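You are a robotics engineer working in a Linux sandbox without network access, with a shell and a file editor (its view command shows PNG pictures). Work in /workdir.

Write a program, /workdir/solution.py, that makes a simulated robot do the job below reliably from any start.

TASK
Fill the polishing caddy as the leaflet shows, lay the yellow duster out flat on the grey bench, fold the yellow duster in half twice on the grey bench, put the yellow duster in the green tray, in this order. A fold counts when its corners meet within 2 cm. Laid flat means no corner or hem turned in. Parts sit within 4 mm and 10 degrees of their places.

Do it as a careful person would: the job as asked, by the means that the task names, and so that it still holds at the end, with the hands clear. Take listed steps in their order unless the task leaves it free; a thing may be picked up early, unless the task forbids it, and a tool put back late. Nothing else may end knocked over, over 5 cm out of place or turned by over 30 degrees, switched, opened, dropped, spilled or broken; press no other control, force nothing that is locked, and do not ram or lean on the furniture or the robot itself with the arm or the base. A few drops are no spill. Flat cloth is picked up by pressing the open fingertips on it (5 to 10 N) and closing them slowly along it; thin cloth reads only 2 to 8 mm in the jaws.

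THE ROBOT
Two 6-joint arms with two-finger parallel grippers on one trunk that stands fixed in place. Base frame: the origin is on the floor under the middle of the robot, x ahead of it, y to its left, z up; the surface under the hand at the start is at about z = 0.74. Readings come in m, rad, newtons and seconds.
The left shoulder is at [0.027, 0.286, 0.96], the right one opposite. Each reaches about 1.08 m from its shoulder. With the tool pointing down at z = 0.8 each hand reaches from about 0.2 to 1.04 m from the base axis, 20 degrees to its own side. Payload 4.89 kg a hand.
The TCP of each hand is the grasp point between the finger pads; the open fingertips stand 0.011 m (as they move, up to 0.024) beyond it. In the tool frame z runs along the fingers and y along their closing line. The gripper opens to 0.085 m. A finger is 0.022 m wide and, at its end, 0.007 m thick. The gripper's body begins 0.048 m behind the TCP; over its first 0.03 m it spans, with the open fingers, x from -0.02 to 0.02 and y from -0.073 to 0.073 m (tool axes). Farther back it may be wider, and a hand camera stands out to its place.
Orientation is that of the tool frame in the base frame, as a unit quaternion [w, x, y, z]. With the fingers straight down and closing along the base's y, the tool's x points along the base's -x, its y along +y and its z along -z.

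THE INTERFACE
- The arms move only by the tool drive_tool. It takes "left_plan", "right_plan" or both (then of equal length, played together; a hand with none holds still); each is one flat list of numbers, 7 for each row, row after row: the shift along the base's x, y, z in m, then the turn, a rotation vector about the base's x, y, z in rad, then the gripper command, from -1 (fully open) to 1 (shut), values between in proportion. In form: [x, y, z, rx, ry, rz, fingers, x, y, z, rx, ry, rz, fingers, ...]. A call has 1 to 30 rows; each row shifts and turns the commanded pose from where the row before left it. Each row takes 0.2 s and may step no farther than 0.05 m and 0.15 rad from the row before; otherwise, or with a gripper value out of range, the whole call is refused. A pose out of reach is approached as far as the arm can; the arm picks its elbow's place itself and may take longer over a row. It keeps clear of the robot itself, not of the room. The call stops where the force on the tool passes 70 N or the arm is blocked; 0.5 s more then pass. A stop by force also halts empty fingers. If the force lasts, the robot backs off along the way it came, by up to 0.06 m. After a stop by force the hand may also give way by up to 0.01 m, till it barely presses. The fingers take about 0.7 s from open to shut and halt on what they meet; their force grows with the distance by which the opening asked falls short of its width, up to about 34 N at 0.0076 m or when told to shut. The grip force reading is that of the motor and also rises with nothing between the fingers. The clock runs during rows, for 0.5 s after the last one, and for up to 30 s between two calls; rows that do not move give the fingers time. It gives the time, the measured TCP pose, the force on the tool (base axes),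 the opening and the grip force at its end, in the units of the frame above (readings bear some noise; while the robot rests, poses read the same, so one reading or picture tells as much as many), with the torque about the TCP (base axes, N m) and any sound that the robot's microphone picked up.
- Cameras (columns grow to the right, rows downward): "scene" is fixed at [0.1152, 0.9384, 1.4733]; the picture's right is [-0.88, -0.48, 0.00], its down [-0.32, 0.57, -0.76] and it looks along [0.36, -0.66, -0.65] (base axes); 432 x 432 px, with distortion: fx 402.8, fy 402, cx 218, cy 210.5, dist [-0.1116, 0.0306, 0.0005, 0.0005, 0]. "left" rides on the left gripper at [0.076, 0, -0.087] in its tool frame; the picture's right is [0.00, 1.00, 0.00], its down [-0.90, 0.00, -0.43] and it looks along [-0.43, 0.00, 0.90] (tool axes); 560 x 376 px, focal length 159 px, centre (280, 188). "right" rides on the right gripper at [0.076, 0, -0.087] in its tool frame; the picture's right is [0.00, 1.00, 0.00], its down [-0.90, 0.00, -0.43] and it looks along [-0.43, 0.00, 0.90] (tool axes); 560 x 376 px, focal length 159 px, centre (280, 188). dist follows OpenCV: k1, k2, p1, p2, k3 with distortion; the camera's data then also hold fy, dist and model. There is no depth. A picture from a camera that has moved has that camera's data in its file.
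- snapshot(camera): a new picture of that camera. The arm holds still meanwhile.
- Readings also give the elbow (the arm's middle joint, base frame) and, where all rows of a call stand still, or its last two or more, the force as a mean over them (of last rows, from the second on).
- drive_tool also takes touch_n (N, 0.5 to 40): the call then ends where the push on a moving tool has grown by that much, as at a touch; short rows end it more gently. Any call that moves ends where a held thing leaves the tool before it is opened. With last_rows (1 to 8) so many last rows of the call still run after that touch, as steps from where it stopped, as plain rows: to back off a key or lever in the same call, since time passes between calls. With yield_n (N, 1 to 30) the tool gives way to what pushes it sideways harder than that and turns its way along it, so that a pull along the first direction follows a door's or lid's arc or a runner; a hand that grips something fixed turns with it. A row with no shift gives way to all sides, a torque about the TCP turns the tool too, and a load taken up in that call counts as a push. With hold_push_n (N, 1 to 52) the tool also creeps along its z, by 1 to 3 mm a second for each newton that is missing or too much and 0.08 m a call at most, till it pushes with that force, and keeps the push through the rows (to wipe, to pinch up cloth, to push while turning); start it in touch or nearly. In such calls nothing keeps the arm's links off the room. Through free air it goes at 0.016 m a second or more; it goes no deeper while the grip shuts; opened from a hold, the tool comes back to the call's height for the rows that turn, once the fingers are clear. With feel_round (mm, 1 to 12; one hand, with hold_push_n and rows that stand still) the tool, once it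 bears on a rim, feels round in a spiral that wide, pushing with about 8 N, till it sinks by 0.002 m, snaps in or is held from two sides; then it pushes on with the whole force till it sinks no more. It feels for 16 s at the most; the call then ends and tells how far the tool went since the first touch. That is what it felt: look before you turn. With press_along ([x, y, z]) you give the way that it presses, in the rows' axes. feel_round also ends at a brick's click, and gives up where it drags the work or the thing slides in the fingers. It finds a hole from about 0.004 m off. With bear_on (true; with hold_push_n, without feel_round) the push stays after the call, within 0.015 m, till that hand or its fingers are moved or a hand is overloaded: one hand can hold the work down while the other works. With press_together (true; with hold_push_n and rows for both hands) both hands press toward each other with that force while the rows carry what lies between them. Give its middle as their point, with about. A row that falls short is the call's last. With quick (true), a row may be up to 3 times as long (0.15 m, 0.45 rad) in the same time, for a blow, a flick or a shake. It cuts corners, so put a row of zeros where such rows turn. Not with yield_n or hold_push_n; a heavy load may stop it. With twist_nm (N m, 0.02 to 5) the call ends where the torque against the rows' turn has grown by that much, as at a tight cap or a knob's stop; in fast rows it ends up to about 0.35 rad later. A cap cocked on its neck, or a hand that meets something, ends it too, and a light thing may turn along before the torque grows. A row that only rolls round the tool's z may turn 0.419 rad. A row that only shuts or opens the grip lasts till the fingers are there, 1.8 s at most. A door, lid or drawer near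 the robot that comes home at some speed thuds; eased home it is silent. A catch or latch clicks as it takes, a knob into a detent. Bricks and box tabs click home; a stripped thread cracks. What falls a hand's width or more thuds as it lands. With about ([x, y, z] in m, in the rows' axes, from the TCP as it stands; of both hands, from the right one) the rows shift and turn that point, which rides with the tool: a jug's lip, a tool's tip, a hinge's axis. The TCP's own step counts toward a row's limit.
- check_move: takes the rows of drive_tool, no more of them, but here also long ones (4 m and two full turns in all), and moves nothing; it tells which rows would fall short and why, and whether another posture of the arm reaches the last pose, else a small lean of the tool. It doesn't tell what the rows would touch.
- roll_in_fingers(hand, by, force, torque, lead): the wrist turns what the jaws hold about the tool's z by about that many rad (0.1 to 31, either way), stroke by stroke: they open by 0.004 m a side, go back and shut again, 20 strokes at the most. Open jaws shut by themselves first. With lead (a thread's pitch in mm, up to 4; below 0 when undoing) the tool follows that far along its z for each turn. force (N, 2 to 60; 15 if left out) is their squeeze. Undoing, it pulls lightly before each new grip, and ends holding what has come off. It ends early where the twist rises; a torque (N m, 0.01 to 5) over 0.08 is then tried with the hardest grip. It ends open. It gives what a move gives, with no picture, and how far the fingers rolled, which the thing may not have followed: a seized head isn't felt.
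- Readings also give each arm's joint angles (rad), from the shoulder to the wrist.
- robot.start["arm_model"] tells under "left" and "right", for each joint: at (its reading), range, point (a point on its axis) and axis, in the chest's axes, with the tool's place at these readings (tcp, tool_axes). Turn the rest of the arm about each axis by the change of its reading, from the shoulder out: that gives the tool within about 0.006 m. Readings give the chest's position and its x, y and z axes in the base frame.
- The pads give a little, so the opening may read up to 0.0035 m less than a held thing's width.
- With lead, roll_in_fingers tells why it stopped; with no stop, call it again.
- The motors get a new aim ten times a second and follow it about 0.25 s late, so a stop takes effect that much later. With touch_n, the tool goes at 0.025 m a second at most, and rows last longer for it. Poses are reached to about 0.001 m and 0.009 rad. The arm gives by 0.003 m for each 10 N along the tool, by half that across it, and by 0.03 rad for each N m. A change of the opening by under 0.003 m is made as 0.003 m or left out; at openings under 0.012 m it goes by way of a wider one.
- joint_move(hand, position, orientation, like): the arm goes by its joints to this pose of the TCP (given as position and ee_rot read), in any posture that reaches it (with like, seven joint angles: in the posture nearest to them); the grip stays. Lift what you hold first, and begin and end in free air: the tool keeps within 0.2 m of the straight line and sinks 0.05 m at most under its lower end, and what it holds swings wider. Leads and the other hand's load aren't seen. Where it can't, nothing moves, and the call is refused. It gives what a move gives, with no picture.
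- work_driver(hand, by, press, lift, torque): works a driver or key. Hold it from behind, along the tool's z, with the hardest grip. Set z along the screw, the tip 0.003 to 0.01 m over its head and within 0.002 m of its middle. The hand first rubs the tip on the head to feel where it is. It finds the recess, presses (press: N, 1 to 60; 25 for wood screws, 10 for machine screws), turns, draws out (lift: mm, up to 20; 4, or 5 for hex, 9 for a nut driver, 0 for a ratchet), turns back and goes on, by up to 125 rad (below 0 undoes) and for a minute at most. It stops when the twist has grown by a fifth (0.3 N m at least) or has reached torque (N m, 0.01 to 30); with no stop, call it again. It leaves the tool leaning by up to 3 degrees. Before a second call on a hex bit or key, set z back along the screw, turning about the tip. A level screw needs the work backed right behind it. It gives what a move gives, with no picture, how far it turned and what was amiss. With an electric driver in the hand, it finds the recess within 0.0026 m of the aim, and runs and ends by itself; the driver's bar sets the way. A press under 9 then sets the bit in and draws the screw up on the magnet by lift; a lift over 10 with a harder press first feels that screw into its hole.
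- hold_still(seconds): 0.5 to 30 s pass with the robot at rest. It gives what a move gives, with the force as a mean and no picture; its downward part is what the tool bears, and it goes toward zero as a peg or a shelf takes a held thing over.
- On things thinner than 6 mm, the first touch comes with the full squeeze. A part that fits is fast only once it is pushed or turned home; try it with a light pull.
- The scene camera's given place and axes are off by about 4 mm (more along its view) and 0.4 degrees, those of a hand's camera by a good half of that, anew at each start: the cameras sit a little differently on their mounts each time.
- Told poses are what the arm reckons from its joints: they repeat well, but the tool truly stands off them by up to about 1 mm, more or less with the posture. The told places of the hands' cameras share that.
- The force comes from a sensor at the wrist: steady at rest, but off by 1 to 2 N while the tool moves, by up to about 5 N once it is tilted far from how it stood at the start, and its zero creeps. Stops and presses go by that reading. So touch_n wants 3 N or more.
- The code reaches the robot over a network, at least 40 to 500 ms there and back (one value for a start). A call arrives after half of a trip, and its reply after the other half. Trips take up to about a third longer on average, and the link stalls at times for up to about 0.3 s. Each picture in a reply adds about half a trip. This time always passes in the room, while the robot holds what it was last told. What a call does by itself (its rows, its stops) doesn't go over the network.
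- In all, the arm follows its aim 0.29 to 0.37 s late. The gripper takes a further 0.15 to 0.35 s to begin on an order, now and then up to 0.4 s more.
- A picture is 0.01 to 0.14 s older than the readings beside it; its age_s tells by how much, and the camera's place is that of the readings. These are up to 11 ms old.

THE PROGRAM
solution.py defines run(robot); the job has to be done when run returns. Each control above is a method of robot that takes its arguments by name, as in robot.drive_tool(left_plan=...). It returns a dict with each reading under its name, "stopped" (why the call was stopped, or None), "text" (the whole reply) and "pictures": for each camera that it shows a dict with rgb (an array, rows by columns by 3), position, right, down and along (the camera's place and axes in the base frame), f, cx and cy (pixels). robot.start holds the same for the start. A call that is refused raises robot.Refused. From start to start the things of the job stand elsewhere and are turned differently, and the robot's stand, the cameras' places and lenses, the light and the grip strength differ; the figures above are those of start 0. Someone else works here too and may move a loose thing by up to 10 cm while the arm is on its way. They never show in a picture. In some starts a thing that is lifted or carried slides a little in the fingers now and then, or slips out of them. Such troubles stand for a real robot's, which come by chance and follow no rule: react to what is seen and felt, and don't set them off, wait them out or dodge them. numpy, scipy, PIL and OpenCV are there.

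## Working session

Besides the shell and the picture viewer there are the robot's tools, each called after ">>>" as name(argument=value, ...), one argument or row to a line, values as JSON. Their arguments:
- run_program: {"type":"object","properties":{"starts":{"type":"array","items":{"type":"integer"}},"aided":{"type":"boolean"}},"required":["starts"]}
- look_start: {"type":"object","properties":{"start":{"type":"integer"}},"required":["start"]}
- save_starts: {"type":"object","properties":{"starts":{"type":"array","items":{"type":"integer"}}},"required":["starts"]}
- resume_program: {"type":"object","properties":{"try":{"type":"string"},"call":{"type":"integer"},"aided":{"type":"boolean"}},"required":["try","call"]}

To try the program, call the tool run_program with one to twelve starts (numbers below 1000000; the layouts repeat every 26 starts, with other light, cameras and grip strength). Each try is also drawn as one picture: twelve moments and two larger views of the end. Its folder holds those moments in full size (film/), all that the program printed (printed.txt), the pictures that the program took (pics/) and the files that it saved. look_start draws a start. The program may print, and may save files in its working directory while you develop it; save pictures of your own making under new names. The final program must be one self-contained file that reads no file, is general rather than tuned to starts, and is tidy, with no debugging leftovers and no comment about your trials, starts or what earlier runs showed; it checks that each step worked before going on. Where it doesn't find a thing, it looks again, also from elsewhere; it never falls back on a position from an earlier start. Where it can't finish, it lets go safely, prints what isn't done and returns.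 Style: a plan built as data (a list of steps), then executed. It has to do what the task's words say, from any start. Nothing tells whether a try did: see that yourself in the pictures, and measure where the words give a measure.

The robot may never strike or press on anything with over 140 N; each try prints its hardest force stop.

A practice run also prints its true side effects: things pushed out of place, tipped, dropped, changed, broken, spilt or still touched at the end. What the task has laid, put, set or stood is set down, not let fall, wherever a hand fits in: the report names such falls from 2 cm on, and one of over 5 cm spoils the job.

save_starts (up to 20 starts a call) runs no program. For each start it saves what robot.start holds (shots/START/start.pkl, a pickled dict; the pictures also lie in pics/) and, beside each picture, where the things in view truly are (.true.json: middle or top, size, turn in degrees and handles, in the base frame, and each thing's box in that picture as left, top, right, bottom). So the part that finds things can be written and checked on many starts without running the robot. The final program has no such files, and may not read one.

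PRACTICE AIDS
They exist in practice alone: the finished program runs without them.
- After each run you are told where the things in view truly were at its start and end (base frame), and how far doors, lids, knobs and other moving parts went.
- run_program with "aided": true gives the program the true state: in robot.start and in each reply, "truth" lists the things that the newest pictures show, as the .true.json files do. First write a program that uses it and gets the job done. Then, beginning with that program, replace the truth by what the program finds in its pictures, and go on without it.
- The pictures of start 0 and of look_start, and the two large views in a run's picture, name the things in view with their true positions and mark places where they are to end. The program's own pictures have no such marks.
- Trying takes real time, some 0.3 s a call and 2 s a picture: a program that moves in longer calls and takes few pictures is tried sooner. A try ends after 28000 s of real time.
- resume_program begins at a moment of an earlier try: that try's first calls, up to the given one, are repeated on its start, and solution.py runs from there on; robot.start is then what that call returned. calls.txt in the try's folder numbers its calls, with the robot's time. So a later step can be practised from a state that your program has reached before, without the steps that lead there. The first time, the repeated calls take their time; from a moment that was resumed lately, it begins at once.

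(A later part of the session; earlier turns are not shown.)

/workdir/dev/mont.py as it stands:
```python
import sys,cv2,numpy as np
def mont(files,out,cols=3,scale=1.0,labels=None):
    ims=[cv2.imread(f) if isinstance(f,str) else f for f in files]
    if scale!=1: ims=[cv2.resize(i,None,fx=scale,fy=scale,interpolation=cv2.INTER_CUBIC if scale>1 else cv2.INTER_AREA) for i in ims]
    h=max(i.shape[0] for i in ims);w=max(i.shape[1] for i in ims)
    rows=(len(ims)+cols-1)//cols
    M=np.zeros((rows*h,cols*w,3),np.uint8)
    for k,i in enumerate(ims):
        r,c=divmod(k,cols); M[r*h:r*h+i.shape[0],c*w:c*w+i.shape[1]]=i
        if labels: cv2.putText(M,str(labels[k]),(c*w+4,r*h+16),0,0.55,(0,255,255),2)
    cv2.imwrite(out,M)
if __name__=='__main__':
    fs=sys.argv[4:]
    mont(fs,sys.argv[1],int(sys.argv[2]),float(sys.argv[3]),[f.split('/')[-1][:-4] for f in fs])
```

View /workdir/view/a.png

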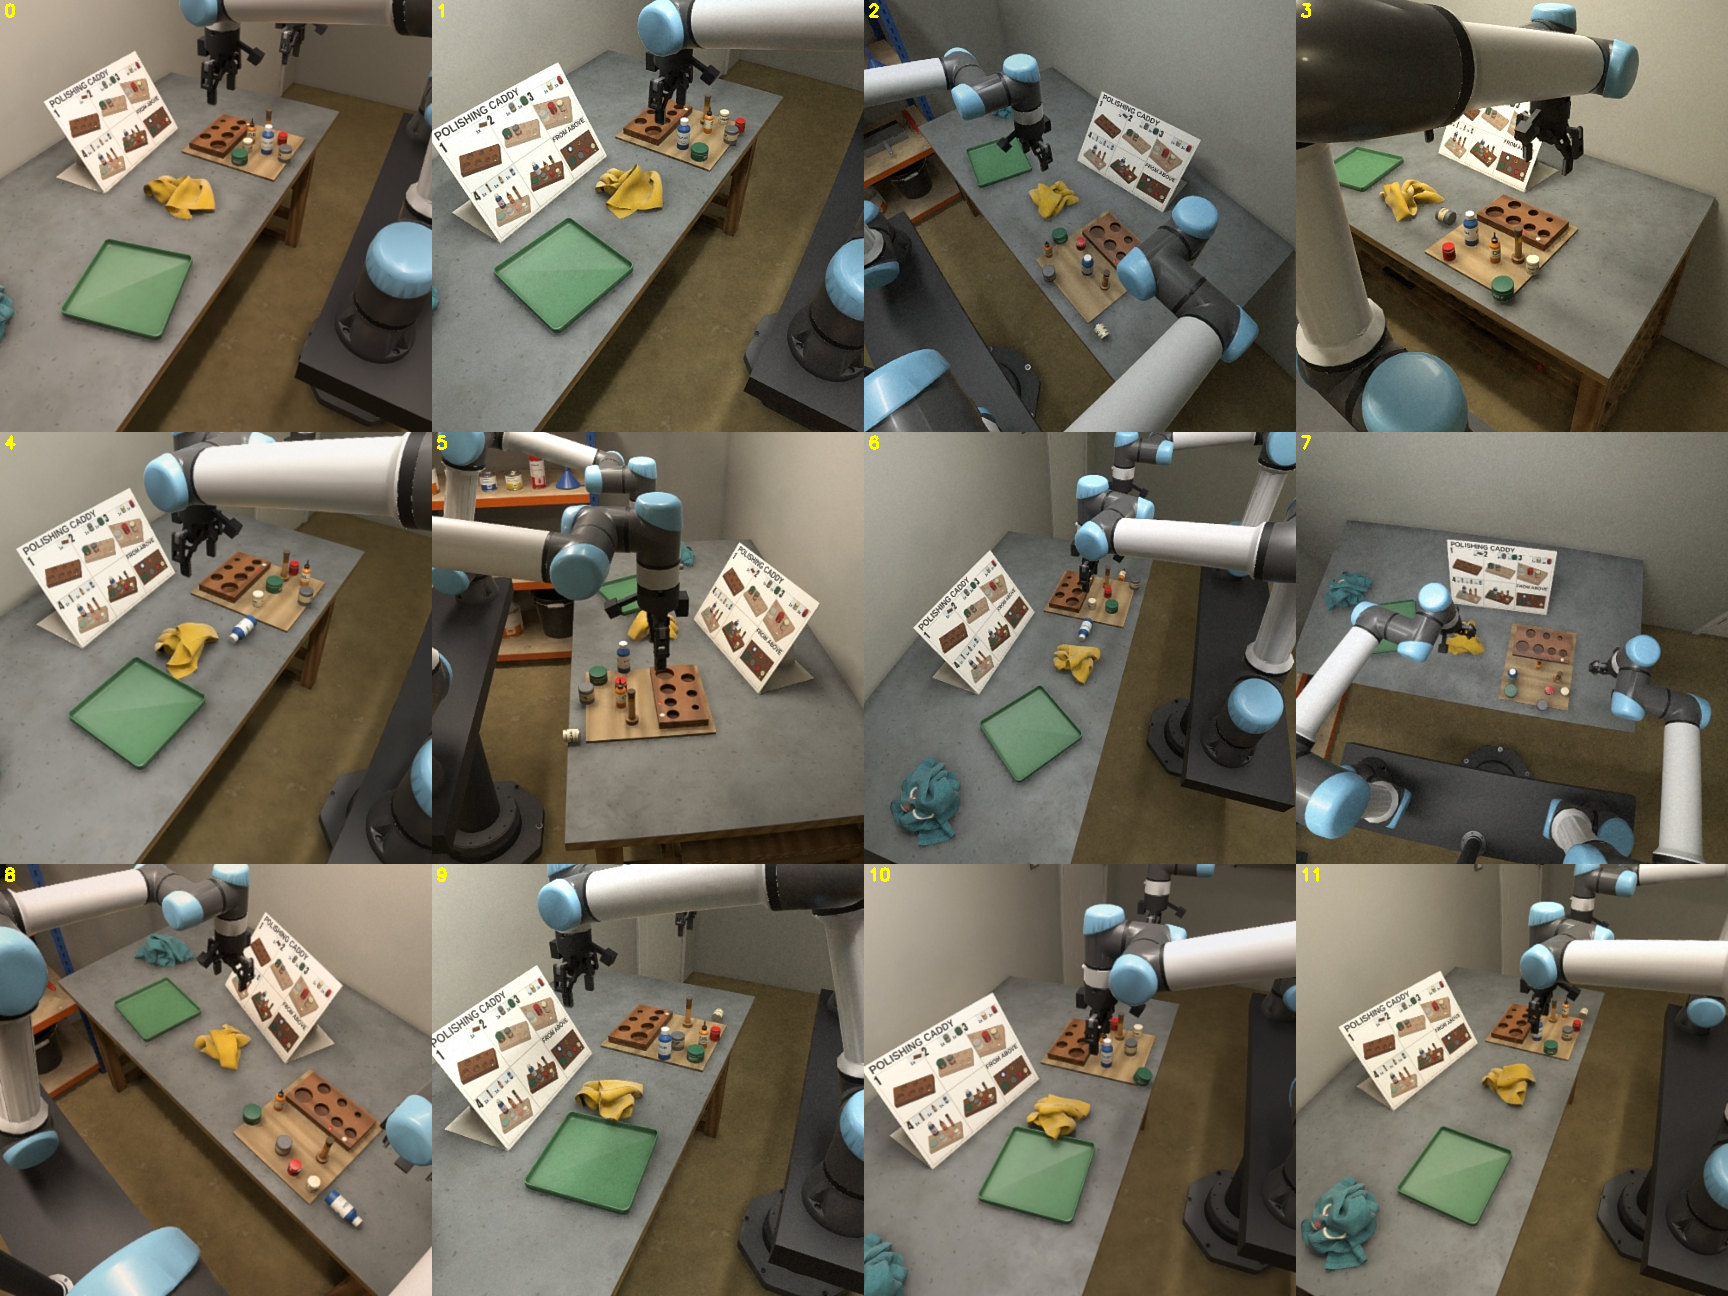

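View /workdir/view/b.png

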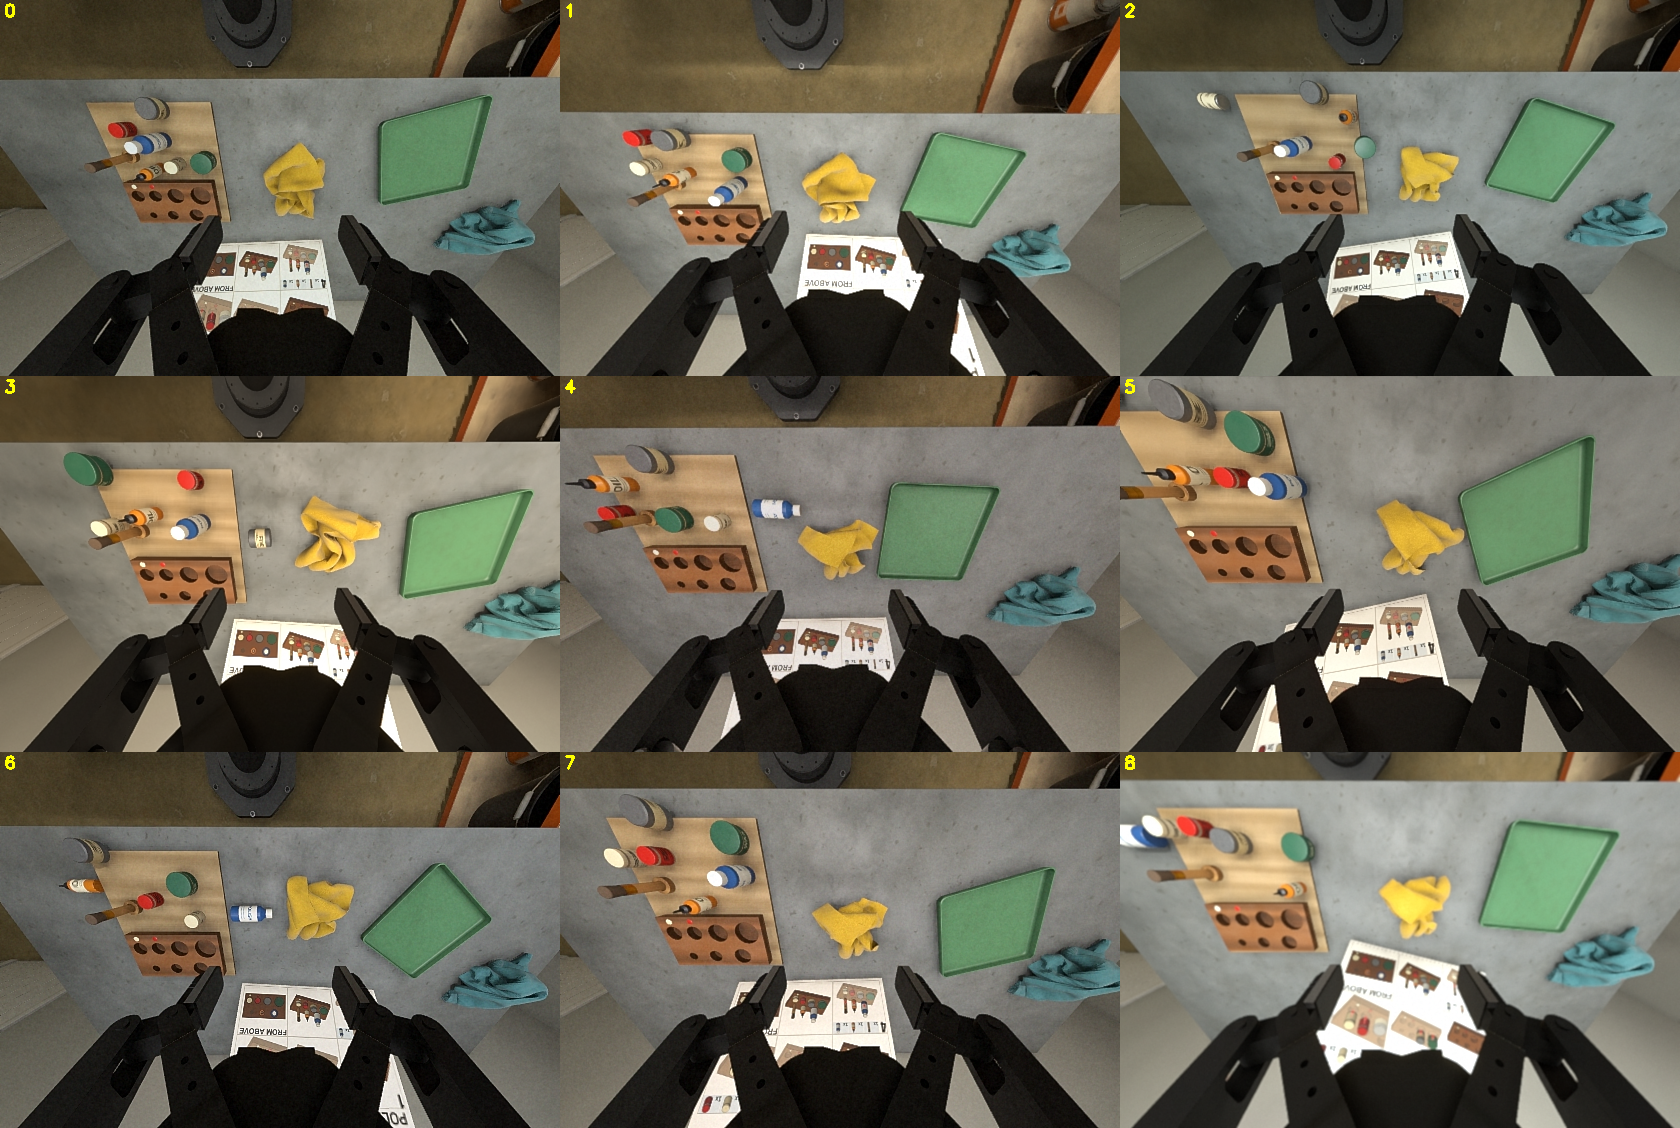

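```bash
cd /workdir; cat > dev/summ.py <<'E'
import json,pickle,glob
import numpy as np
def truth(s):
    th={}
    for c in ('scene','left','right'):
        for t in json.load(open(f'shots/{s}/pics/000_{c}.true.json'))['things']: th[t['name']]=t
    return th
if __name__=='__main__':
  for s in range(32):
    th=truth(s)
    b=th['caddy board']['centre'];tr=th['duster tray'];lf=th.get('caddy leaflet')
    odd=[(n.split()[0],round(t['centre'][0]-b[0],3),round(t['centre'][1]-b[1],3),t['centre'][2],t['yaw'],t['tilt']) for n,t in th.items() if t.get('tilt',0)>0]
    print(s,'board',b[:2],th['caddy board']['yaw'],'tray',tr['top'][:2],tr['yaw'],'gap %.2f'%(tr['top'][1]-b[1]-.165-.115),'leaf',lf and (lf['centre'][:2],lf['yaw']),'dust',th['yellow duster']['centre'][:2],odd, len(th))
E
python3 dev/summ.py
```

```text
0 board [0.605, -0.13] -90.0 tray [0.566, 0.535] -76.0 gap 0.39 leaf None dust [0.647, 0.205] [] 12
1 board [0.655, -0.13] -90.0 tray [0.616, 0.511] -101.0 gap 0.36 leaf ([0.89, 0.311], -93.0) dust [0.641, 0.199] [] 14
2 board [0.605, -0.03] -90.0 tray [0.584, 0.593] -104.0 gap 0.34 leaf None dust [0.631, 0.275] [('green', -0.049, 0.153, 0.764, 70.0, 16), ('cream', -0.15, -0.185, 0.756, 175.0, 90)] 12
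3 board [0.605, -0.13] -90.0 tray [0.611, 0.525] -77.0 gap 0.38 leaf ([0.945, 0.168], -94.0) dust [0.573, 0.225] [('steel', -0.029, 0.191, 0.761, 3.0, 90)] 13
4 board [0.655, -0.13] -90.0 tray [0.658, 0.437] -92.0 gap 0.29 leaf ([1.022, 0.157], -89.0) dust [0.686, 0.21] [('blue', -0.063, 0.214, 0.759, 177.0, 90)] 14
5 board [0.605, -0.13] -90.0 tray [0.622, 0.469] -66.0 gap 0.32 leaf ([0.955, 0.099], -74.0) dust [0.655, 0.232] [('cream', -0.199, -0.125, 0.756, 90.0, 90)] 14
6 board [0.605, -0.13] -90.0 tray [0.617, 0.517] -125.0 gap 0.37 leaf ([0.912, 0.23], -94.0) dust [0.561, 0.222] [('blue', -0.03, 0.206, 0.759, -180.0, 90), ('orange', -0.094, -0.186, 0.754, -180.0, 90)] 13
7 board [0.605, -0.13] -90.0 tray [0.664, 0.532] -73.0 gap 0.38 leaf ([0.922, 0.084], -88.0) dust [0.657, 0.194] [] 13
8 board [0.655, -0.08] -90.0 tray [0.633, 0.598] -95.0 gap 0.40 leaf ([0.932, 0.305], -106.0) dust [0.686, 0.301] [('blue', -0.116, -0.208, 0.759, 178.0, 90)] 13
9 board [0.605, -0.08] -90.0 tray [0.56, 0.468] -83.0 gap 0.27 leaf ([0.859, 0.32], -87.0) dust [0.622, 0.275] [('cream', -0.121, -0.18, 0.756, -180.0, 90)] 14
10 board [0.655, -0.03] -90.0 tray [0.64, 0.504] -85.0 gap 0.25 leaf ([0.937, 0.364], -105.0) dust [0.667, 0.32] [('green', -0.173, 0.119, 0.765, 102.0, 20)] 14
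11 board [0.655, -0.23] -90.0 tray [0.655, 0.464] -92.0 gap 0.41 leaf None dust [0.645, 0.101] [('cream', -0.155, -0.174, 0.756, -1.0, 90)] 12
12 board [0.655, -0.08] -90.0 tray [0.611, 0.548] -89.0 gap 0.35 leaf ([1.012, 0.265], -90.0) dust [0.584, 0.294] [('green', -0.176, -0.139, 0.764, -45.0, 18), ('blue', -0.074, 0.206, 0.759, 1.0, 90)] 14
13 board [0.655, -0.23] -90.0 tray [0.719, 0.456] -84.0 gap 0.41 leaf None dust [0.657, 0.1] [('green', -0.134, 0.15, 0.765, 23.0, 18), ('orange', 0.003, -0.198, 0.754, -3.0, 90)] 12
14 board [0.605, -0.13] -90.0 tray [0.571, 0.42] -95.0 gap 0.27 leaf ([0.925, 0.226], -79.0) dust [0.603, 0.186] [] 14
15 board [0.655, -0.23] -90.0 tray [0.685, 0.35] -97.0 gap 0.30 leaf ([0.977, 0.005], -94.0) dust [0.68, 0.082] [('green', -0.167, 0.153, 0.764, -128.0, 16)] 14
16 board [0.605, -0.03] -90.0 tray [0.607, 0.524] -92.0 gap 0.27 leaf ([0.896, 0.389], -103.0) dust [0.648, 0.302] [] 14
17 board [0.605, -0.13] -90.0 tray [0.536, 0.459] -95.0 gap 0.31 leaf ([0.855, 0.271], -96.0) dust [0.619, 0.231] [('steel', -0.047, -0.156, 0.769, -97.0, 19), ('red', 0.021, -0.184, 0.756, 176.0, 90)] 14
18 board [0.605, -0.13] -90.0 tray [0.572, 0.428] -87.0 gap 0.28 leaf ([0.939, 0.12], -79.0) dust [0.574, 0.238] [] 14
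19 board [0.655, -0.13] -90.0 tray [0.639, 0.481] -75.0 gap 0.33 leaf None dust [0.678, 0.207] [('steel', -0.181, 0.022, 0.769, 64.0, 19)] 12
20 board [0.655, -0.03] -90.0 tray [0.633, 0.603] -75.0 gap 0.35 leaf ([0.957, 0.347], -98.0) dust [0.698, 0.341] [('green', -0.179, 0.117, 0.764, -35.0, 15), ('cream', -0.054, -0.176, 0.756, 2.0, 90)] 14
21 board [0.605, -0.13] -90.0 tray [0.575, 0.468] -124.0 gap 0.32 leaf None dust [0.652, 0.229] [('cream', -0.135, -0.185, 0.756, -178.0, 90)] 13
22 board [0.655, -0.18] -90.0 tray [0.677, 0.408] -67.0 gap 0.31 leaf None dust [0.675, 0.198] [('green', -0.173, 0.105, 0.765, 29.0, 20), ('red', -0.133, -0.176, 0.756, -178.0, 90), ('blue', -0.028, 0.207, 0.759, 179.0, 90)] 12
23 board [0.605, -0.13] -90.0 tray [0.607, 0.466] -129.0 gap 0.32 leaf ([0.914, 0.177], -94.0) dust [0.636, 0.228] [('green', -0.154, 0.153, 0.764, 31.0, 16), ('orange', -0.029, 0.187, 0.754, 178.0, 90)] 14
24 board [0.605, -0.13] -90.0 tray [0.551, 0.547] -90.0 gap 0.40 leaf ([0.854, 0.294], -87.0) dust [0.536, 0.174] [('cream', -0.11, -0.178, 0.756, -3.0, 90)] 13
25 board [0.605, -0.23] -90.0 tray [0.63, 0.316] -59.0 gap 0.27 leaf None dust [0.554, 0.088] [] 13
26 board [0.605, -0.13] -90.0 tray [0.566, 0.535] -76.0 gap 0.39 leaf None dust [0.647, 0.205] [] 13
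27 board [0.655, -0.13] -90.0 tray [0.616, 0.511] -101.0 gap 0.36 leaf None dust [0.641, 0.199] [] 11
28 board [0.605, -0.03] -90.0 tray [0.583, 0.593] -104.0 gap 0.34 leaf None dust [0.63, 0.276] [('green', -0.049, 0.153, 0.764, 70.0, 16), ('cream', -0.15, -0.185, 0.756, 175.0, 90)] 13
29 board [0.605, -0.13] -90.0 tray [0.61, 0.525] -77.0 gap 0.38 leaf ([0.945, 0.168], -94.0) dust [0.573, 0.225] [('steel', -0.029, 0.191, 0.761, 3.0, 90)] 13
30 board [0.655, -0.13] -90.0 tray [0.658, 0.437] -92.0 gap 0.29 leaf None dust [0.686, 0.21] [('blue', -0.063, 0.214, 0.759, 177.0, 90)] 12
31 board [0.605, -0.13] -90.0 tray [0.623, 0.469] -66.0 gap 0.32 leaf None dust [0.655, 0.231] [('cream', -0.199, -0.125, 0.756, 90.0, 90)] 12
```

>>> look_start(
  start=7,
)

```text
time: 0.0
left_position: [0.5962, 0.1692, 1.028]
left_ee_rot: [0.0, 0.0, 1.0, 0.0]
left_wrist_force: [0.0, 0.0, 0.0]
left_torque: [0.0, 0.0, 0.0]
left_finger_gap: 0.0851
left_grasp_force: 0.1
left_joint angles: [0.209, 0.234, 0.0, 1.604, 1.838, 1.571, 0.209]
left_elbow: [0.1551, 0.3931, 1.373]
right_position: [0.5459, -0.3439, 1.0314]
right_ee_rot: [0.001, 0.0, 1.0, 0.0]
right_wrist_force: [0.0, 0.0, 0.0]
right_torque: [0.0, 0.0, 0.0]
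right_finger_gap: 0.0851
right_grasp_force: 0.1
right_joint angles: [-0.12, -0.007, 0.0, 1.866, 1.861, 1.571, -0.12]
right_elbow: [0.0582, -0.4131, 1.3851]
chest position: [-0.0001, 0.0001, 0.96]
chest axes: [[1.0, 0.0, 0.0], [0.0, 1.0, 0.0], [0.0, 0.0, 1.0]]
pictures: runs/003_start7/pics/000_scene.png, runs/003_start7/pics/000_right.png, runs/003_start7/pics/000_left.png
```

View /workdir/runs/003_start7/pics/000_scene.png

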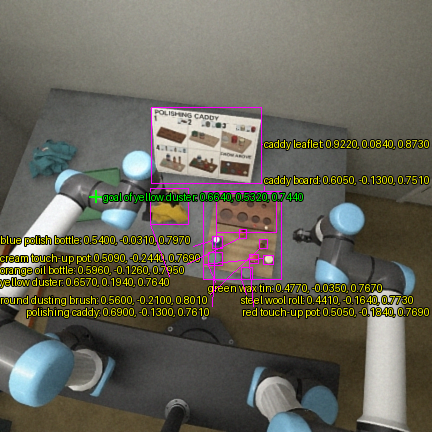

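```bash
cd /workdir; cat > dev/base.py <<'E'
import numpy as np, cv2, time, pickle, os
from scipy.spatial.transform import Rotation as Rot

def quat_to_mat(q):
    return Rot.from_quat([q[1], q[2], q[3], q[0]]).as_matrix()

DOWN = np.array([[-1., 0, 0], [0, 1, 0], [0, 0, -1]])
def rz(a): return Rot.from_rotvec([0, 0, a]).as_matrix()
def ry(a): return Rot.from_rotvec([0, a, 0]).as_matrix()
def rx(a): return Rot.from_rotvec([a, 0, 0]).as_matrix()

class Bot:
    def __init__(s, robot):
        s.r = robot; s.last = robot.start
        s.grip = {'left': -1., 'right': -1.}
    def pose(s, h):
        return np.array(s.last[h + '_position']), quat_to_mat(s.last[h + '_ee_rot'])
    def move(s, goals, step=0.045, turn=0.14, **kw):
        d = {}; n = 1
        for h, (p, R, g) in goals.items():
            p0, R0 = s.pose(h)
            dp = np.array(p) - p0; dr = Rot.from_matrix(R @ R0.T).as_rotvec()
            if g is not None: s.grip[h] = g
            d[h] = (dp, dr); n = max(n, int(np.ceil(np.linalg.norm(dp) / step)), int(np.ceil(np.linalg.norm(dr) / turn)))
        k = 0
        while k < n:
            m = min(30, n - k); k += m
            s.last = s.r.drive_tool(**{h + '_plan': [float(v) for v in (list(dp / n) + list(dr / n) + [s.grip[h]])] * m for h, (dp, dr) in d.items()}, **kw)
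            if s.last['stopped']: print('stopped', s.last['stopped']); break
        return s.last
E
cat dev/base.py > solution.py; cat >> solution.py <<'E'
def run(robot):
    b=Bot(robot)
    print(os.getcwd(), os.listdir('.'), dir(robot))
    t0=time.time()
    th={t['name']:t for t in robot.start['truth']} if isinstance(robot.start['truth'],list) else robot.start['truth']
    print(robot.start['truth'])
    r=b.move({'left':([0.6,0.45,1.05],DOWN,None)})
    print(r.keys(), r['text'], time.time()-t0)
    for p,t in (([0.72,0.084,1.05],0.9),([0.78,0.084,1.04],0.9),([0.82,0.17,1.04],0.8),([0.82,0.0,1.04],0.8),([0.77,0.0,0.93],0.8),([0.77,0.17,0.93],0.8)):
        r=b.move({'right':(p,ry(-t)@DOWN,None)})
        r=robot.snapshot(camera='right'); print(r['text'],time.time()-t0)
    for p,t in (([0.7,-0.13,0.95],0),([0.7,-0.13,0.86],0),([0.58,-0.13,0.92],0),([0.55,-0.13,0.95],-0.44)):
        r=b.move({'right':(p,ry(-t)@DOWN,None)})
        r=robot.snapshot(camera='right'); print(time.time()-t0)
    r=b.move({'left':([0.68,0.2,0.9],DOWN,None)})
    r=robot.snapshot(camera='left'); print(r['text'],time.time()-t0)
    r=robot.snapshot(camera='scene')
E
```

```text
(no output)
```

>>> run_program(
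  starts=[7],
  aided=true,
)

```text
start 7: the program ran to its end; ended at 28 s after 24 calls; force stops 0; side effects: none; picture: runs/004_start7/film.png
truly, at the start (base frame, m): green wax tin middle [0.477, -0.035, 0.767], turned -90.0 degrees; steel wool roll middle [0.441, -0.164, 0.773], turned -25.0 degrees; red touch-up pot middle [0.505, -0.184, 0.769], turned 127.0 degrees; cream touch-up pot middle [0.509, -0.244, 0.769], turned -94.0 degrees; blue polish bottle middle [0.54, -0.031, 0.797], turned 6.0 degrees; orange oil bottle middle [0.596, -0.126, 0.795], turned -176.0 degrees; round dusting brush middle [0.56, -0.21, 0.801], turned -90.0 degrees; yellow duster middle [0.657, 0.194, 0.764], its own corners [[0.693, 0.245, 0.741], [0.755, 0.183, 0.741], [0.636, 0.222, 0.801], [0.613, 0.282, 0.741]], 19% lying open; grey bench top [0.795, 0.2, 0.74], turned -90.0 degrees; duster tray top [0.664, 0.532, 0.744], turned -73.0 degrees; caddy board middle [0.605, -0.13, 0.751], turned -90.0 degrees; polishing caddy middle [0.69, -0.13, 0.761], turned -90.0 degrees; caddy leaflet middle [0.922, 0.084, 0.873], turned -88.0 degrees
truly, at the end (base frame, m): green wax tin middle [0.477, -0.035, 0.767], turned -90.0 degrees; steel wool roll middle [0.441, -0.164, 0.773], turned -25.0 degrees; red touch-up pot middle [0.505, -0.184, 0.769], turned 127.0 degrees; cream touch-up pot middle [0.509, -0.244, 0.769], turned -94.0 degrees; blue polish bottle middle [0.54, -0.031, 0.797], turned 6.0 degrees; orange oil bottle middle [0.596, -0.126, 0.795], turned -176.0 degrees; round dusting brush middle [0.56, -0.21, 0.801], turned -90.0 degrees; yellow duster middle [0.657, 0.194, 0.764], its own corners [[0.693, 0.245, 0.741], [0.755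, 0.183, 0.741], [0.636, 0.222, 0.801], [0.613, 0.282, 0.741]], 19% lying open; grey bench top [0.795, 0.2, 0.74], turned -90.0 degrees; duster tray top [0.664, 0.532, 0.744], turned -73.0 degrees; caddy board middle [0.605, -0.13, 0.751], turned -90.0 degrees; polishing caddy middle [0.69, -0.13, 0.761], turned -90.0 degrees; caddy leaflet middle [0.922, 0.084, 0.873], turned -88.0 degrees; green tray middle [0.664, 0.532, 0.751], turned -73.0 degrees
 0.801], 'size': [0.021, 0.021, 0.104], 'yaw': -90.0, 'tilt': 0, 'foot_top_z': [0.749, 0.853]}, {'name': 'yellow duster', 'centre': [0.657, 0.194, 0.764], 'corners': [[0.591, 0.231, 0.752], [0.623, 0.102, 0.752], [0.755, 0.183, 0.741], [0.697, 0.263, 0.763]], 'top_z': 0.802, 'own_corners': [[0.693, 0.245, 0.741], [0.755, 0.183, 0.741], [0.636, 0.222, 0.801], [0.613, 0.282, 0.741]], 'lies_open': 0.19}, {'name': 'grey bench', 'top': [0.795, 0.2, 0.74], 'size': [1.49, 0.79], 'yaw': -90.0}, {'name': 'duster tray', 'top': [0.664, 0.532, 0.744], 'size': [0.224, 0.224], 'yaw': -73.0}, {'name': 'caddy board', 'centre': [0.605, -0.13, 0.751], 'size': [0.28, 0.33, 0.023], 'yaw': -90.0, 'tilt': 0, 'foot_top_z': [0.74, 0.763]}, {'name': 'polishing caddy', 'centre': [0.69, -0.13, 0.761], 'size': [0.232, 0.128, 0.024], 'yaw': -90.0, 'tilt': 0, 'foot_top_z': [0.749, 0.773]}, {'name': 'caddy leaflet', 'centre': [0.922, 0.084, 0.873], 'size': [0.42, 0.193, 0.265], 'yaw': -88.0, 'tilt': 0, 'foot_top_z': [0.74, 1.005]}]
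dict_keys(['stopped', 'text', 'time', 'left_position', 'left_ee_rot', 'left_wrist_force', 'left_torque', 'left_finger_gap', 'left_grasp_force', 'left_joint angles', 'left_elbow', 'right_position', 'right_ee_rot', 'right_wrist_force', 'right_torque', 'right_finger_gap', 'right_grasp_force', 'right_joint angles', 'right_elbow', "left joints allow a turn about the tool's z of", 'chest position', 'chest axes', 'truth', 'pictures']) time: 2.2
left_position: [0.5994, 0.4497, 1.0494]
left_ee_rot: [0.0, 0.0, 1.0, -0.002]
left_wrist_force: [-0.3, -0.1, 0.2]
left_torque: [0.04, -0.05, -0.02]
left_finger_gap: 0.0851
left_grasp_force: 0.1
left_joint angles: [-0.307, 0.099, 0.0, 1.707, 1.805, 1.567, -0.307]
left_elbow: [0.102, 0.4261, 1.383]
right_position: [0.5459, -0.3438, 1.0314]
right_ee_rot: [0.001, 0.0, 1.0, 0.001]
right_wrist_force: [0.3, 0.2, 0.2]
right_torque: [-0.03, 0.04, 0.0]
right_finger_gap: 0.0851
right_grasp_force: 0.0
right_joint angles: [-0.12, -0.007, 0.0, 1.868, 1.861, 1.569, -0.12]
right_elbow: [0.0582, -0.4131, 1.3851]
left joints allow a turn about the tool's z of: [2.618, -3.316]
chest position: [-0.0001, 0.0002, 0.96]
chest axes: [[1.0, 0.0001, 0.0], [-0.0001, 1.0, 0.0], [0.0, 0.0, 1.0]] 1.9700298309326172
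taken 6.44491720199585
taken 8.54017424583435
taken 11.134176969528198
taken 14.996108293533325
taken 17.33869767189026
taken 20.835814237594604
24.441383361816406
26.65397047996521
30.829421758651733
34.017027139663696
taken 37.688108682632446
```

```bash
cd /workdir; ls -R runs/004_start7 | head -70; head -c 600 runs/004_start7/printed.txt; echo; cat runs/004_start7/calls.txt; python3 dev/mont.py view/a.png 3 1 $(ls runs/004_start7/pics/*_right.png | tail -10)  $(ls runs/004_start7/pics/*_left.png | tail -1)
```

```text
runs/004_start7:
calls.txt
film
film.png
pics
printed.txt
solution.py

runs/004_start7/film:
00_0s.png
01_5s.png
02_5s.png
03_11s.png
04_11s.png
05_18s.png
06_18s.png
07_24s.png
08_24s.png
09_28s.png
10_28s.png
11_28s.png

runs/004_start7/pics:
000_left.json
000_left.png
000_right.json
000_right.png
000_scene.json
000_scene.png
004_right.json
004_right.png
006_right.json
006_right.png
008_right.json
008_right.png
011_right.json
011_right.png
013_right.json
013_right.png
015_right.json
015_right.png
018_right.json
018_right.png
020_right.json
020_right.png
022_right.json
022_right.png
025_right.json
025_right.png
027_left.json
027_left.png
028_scene.json
028_scene.png
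/workdir/runs/004_start7 ['.link', 'solution.py', 'printed.txt', 'pics'] ['Refused', '__class__', '__delattr__', '__dict__', '__dir__', '__doc__', '__eq__', '__firstlineno__', '__format__', '__ge__', '__getattr__', '__getattribute__', '__getstate__', '__gt__', '__hash__', '__init__', '__init_subclass__', '__le__', '__lt__', '__module__', '__ne__', '__new__', '__reduce__', '__reduce_ex__', '__repr__', '__setattr__', '__sizeof__', '__static_attributes__', '__str__', '__subclasshook__', '__weakref__', '_answer', '_n', 'start']
[{'name': 'green wax tin', 'centre': [0.477, -0.035, 0.767], 'size': [
1 2.2 s drive_tool
2 5.2 s drive_tool
3 5.4 s snapshot
4 6.7 s drive_tool
5 6.8 s snapshot
6 8.3 s drive_tool
7 8.5 s snapshot
8 11.1 s drive_tool
9 11.2 s snapshot
10 12.8 s drive_tool
11 12.9 s snapshot
12 15.5 s drive_tool
13 15.7 s snapshot
14 18.0 s drive_tool
15 18.2 s snapshot
16 19.7 s drive_tool
17 19.8 s snapshot
18 22.5 s drive_tool
19 22.7 s snapshot
20 24.4 s drive_tool
21 24.6 s snapshot
22 27.8 s drive_tool
23 27.9 s snapshot
24 28.2 s snapshot
```

View /workdir/view/a.png

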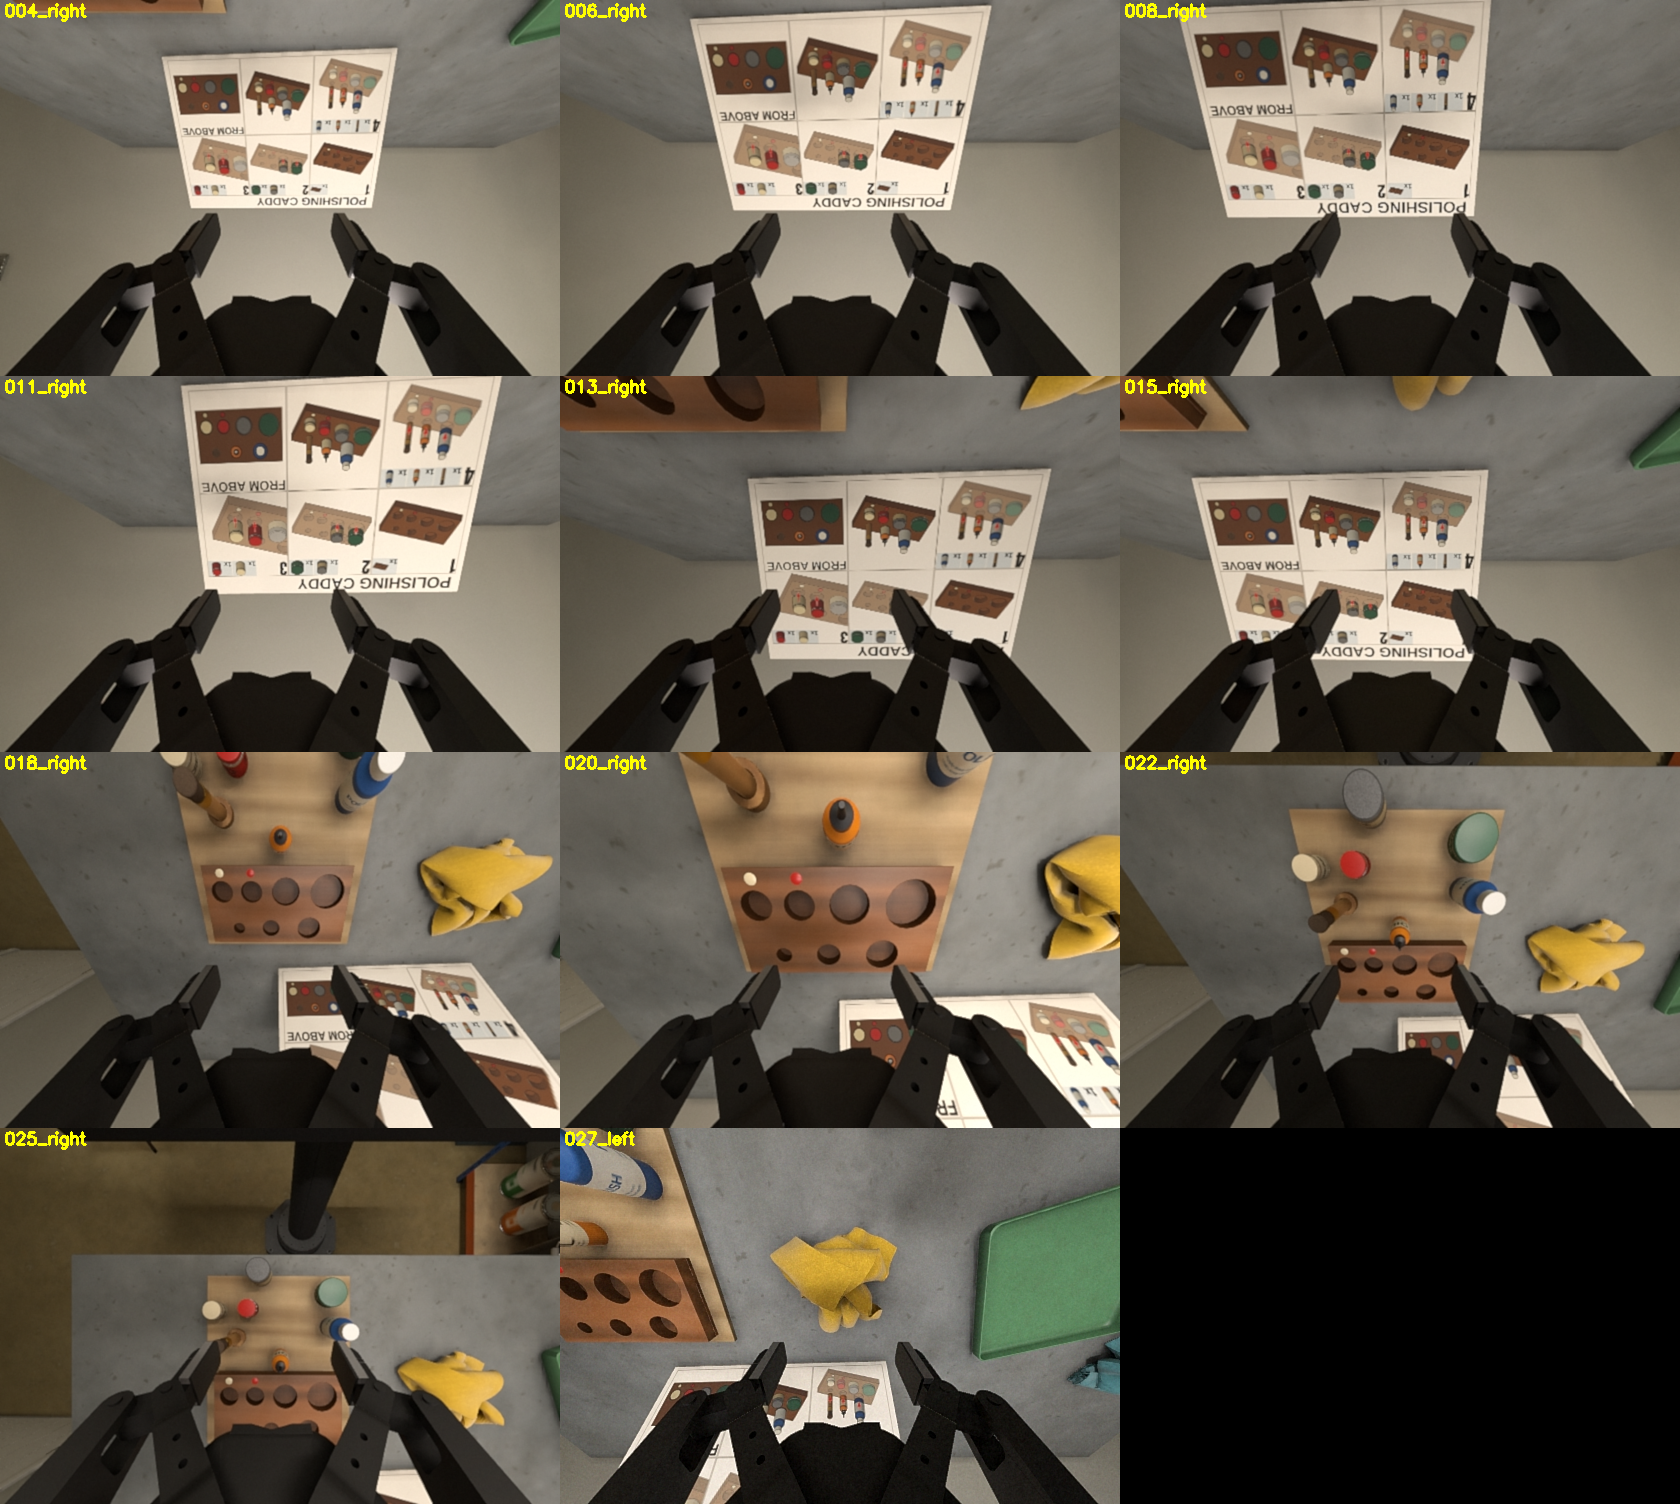

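```bash
cd /workdir; python3 -c "
import cv2,numpy as np
a=cv2.imread('runs/004_start7/pics/011_right.png')[0:225,170:510][::-1,::-1]
cv2.imwrite('view/a.png',cv2.resize(a,None,fx=4.5,fy=4.5,interpolation=cv2.INTER_LANCZOS4))
"
```

```text
(no output)
```

View /workdir/view/a.png

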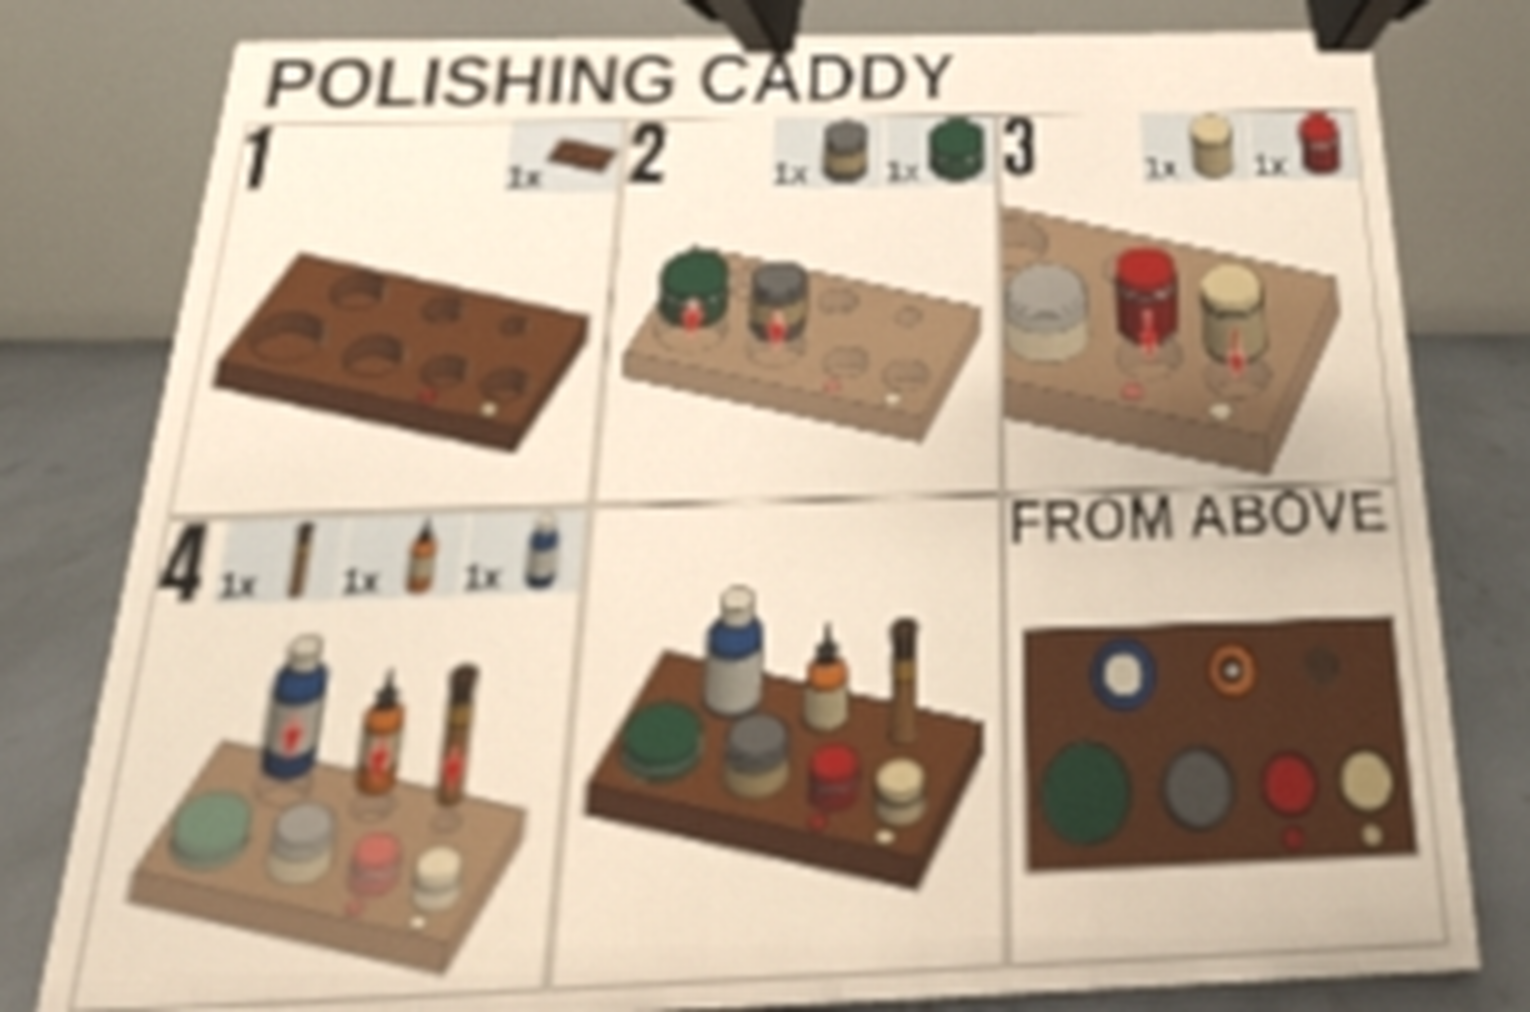

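View /workdir/runs/004_start7/film.png

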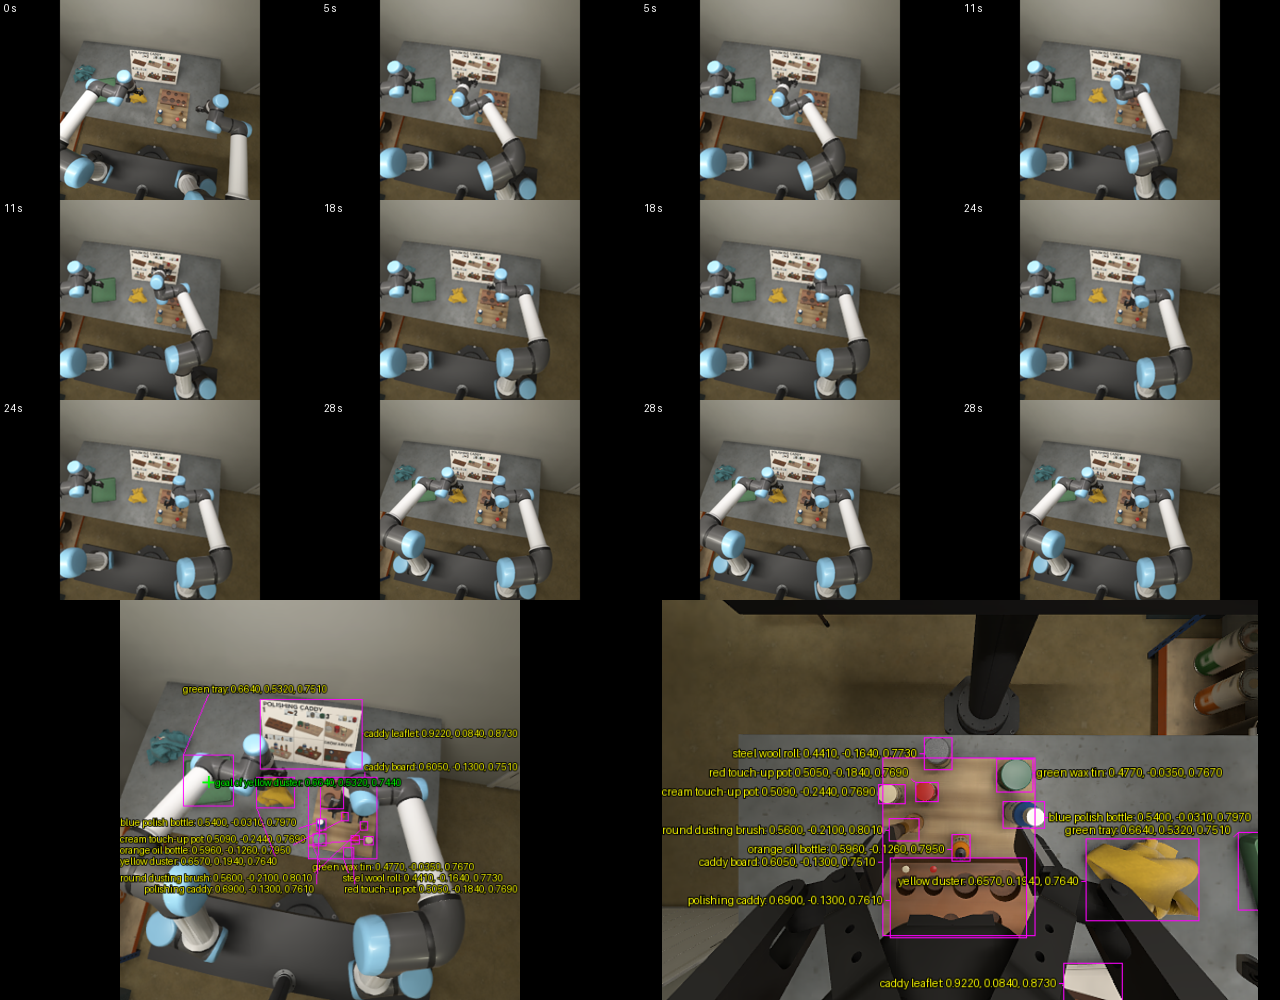

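```bash
cd /workdir; cat >> dev/base.py <<'E'
def G(gap): return float(np.clip(1 - 2 * gap / 0.085, -1, 1))
def duster(r):
    for t in r.get('truth') or []:
        if t['name'] == 'yellow duster': return t
def brief(r, h):
    return f"t={r['time']} {h} p={r[h+'_position']} F={r[h+'_wrist_force']} gap={r[h+'_finger_gap']} gf={r[h+'_grasp_force']} stop={r['stopped']}"
def still(b, hs, n, **kw):
    b.last = b.r.drive_tool(**{h + '_plan': [0., 0, 0, 0, 0, 0, b.grip[h]] * n for h in hs}, **kw); return b.last
def pinch(b, h, gap0, push=7, n=8):
    gs = np.linspace(G(gap0), 1, n)
    rows = [0., 0, 0, 0, 0, 0, G(gap0)] * 2
    for g in gs: rows += [0., 0, 0, 0, 0, 0, float(g)]
    rows += [0., 0, 0, 0, 0, 0, 1.] * 3
    b.grip[h] = 1.
    b.last = b.r.drive_tool(**{h + '_plan': rows}, hold_push_n=push); return b.last
E
cat dev/base.py > solution.py; cat >> solution.py <<'E'
def run(robot):
    b=Bot(robot); t0=time.time()
    d=duster(robot.start); print(d)
    c=np.array(d['own_corners'][1])
    m=np.array(d['centre'])
    u=(m-c)[:2]; u/=np.linalg.norm(u); p=c[:2]+u*0.02
    a=np.arctan2(u[1],u[0]); a=(a+np.pi/2)%np.pi-np.pi/2
    R=rz(a)@DOWN
    r=b.move({'left':([p[0],p[1],0.83],R,G(0.04)),'right':([0.55,-0.2,1.0],DOWN,None)}); print(brief(r,'left'),time.time()-t0, duster(r))
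    robot.snapshot(camera='left')
    r=b.move({'left':([p[0],p[1],0.78],R,None)})
    r=b.move({'left':([p[0],p[1],0.755],R,None)},touch_n=4); print(brief(r,'left'),time.time()-t0,r['text'])
    robot.snapshot(camera='left')
    r=pinch(b,'left',0.04); print(brief(r,'left'),time.time()-t0,duster(r))
    robot.snapshot(camera='left')
    r=b.move({'left':([p[0]-0.05,p[1]+0.05,0.9],R,None)},step=0.03); print(brief(r,'left'),time.time()-t0,duster(r))
    r=robot.snapshot(camera='scene'); print(duster(r))
    r=b.move({'left':([0.62,0.22,1.2],R,None)},step=0.03); print(brief(r,'left'),time.time()-t0,duster(r))
    r=robot.snapshot(camera='scene'); print(duster(r))
    r=b.move({'right':([0.62,-0.05,1.02],rz(np.pi/2)@ry(-1.3)@DOWN,None)}); print(brief(r,'right'),time.time()-t0,duster(r))
    r=robot.snapshot(camera='right'); print(duster(r))
    r=robot.snapshot(camera='left'); print(duster(r))
    for k in range(2):
        R=rz(0.9)@R
        r=b.move({'left':([0.62,0.22,1.2],R,None)},step=0.03); print(brief(r,'left'),time.time()-t0,duster(r))
        r=robot.snapshot(camera='right'); print(duster(r))
E
```

```text
(no output)
```

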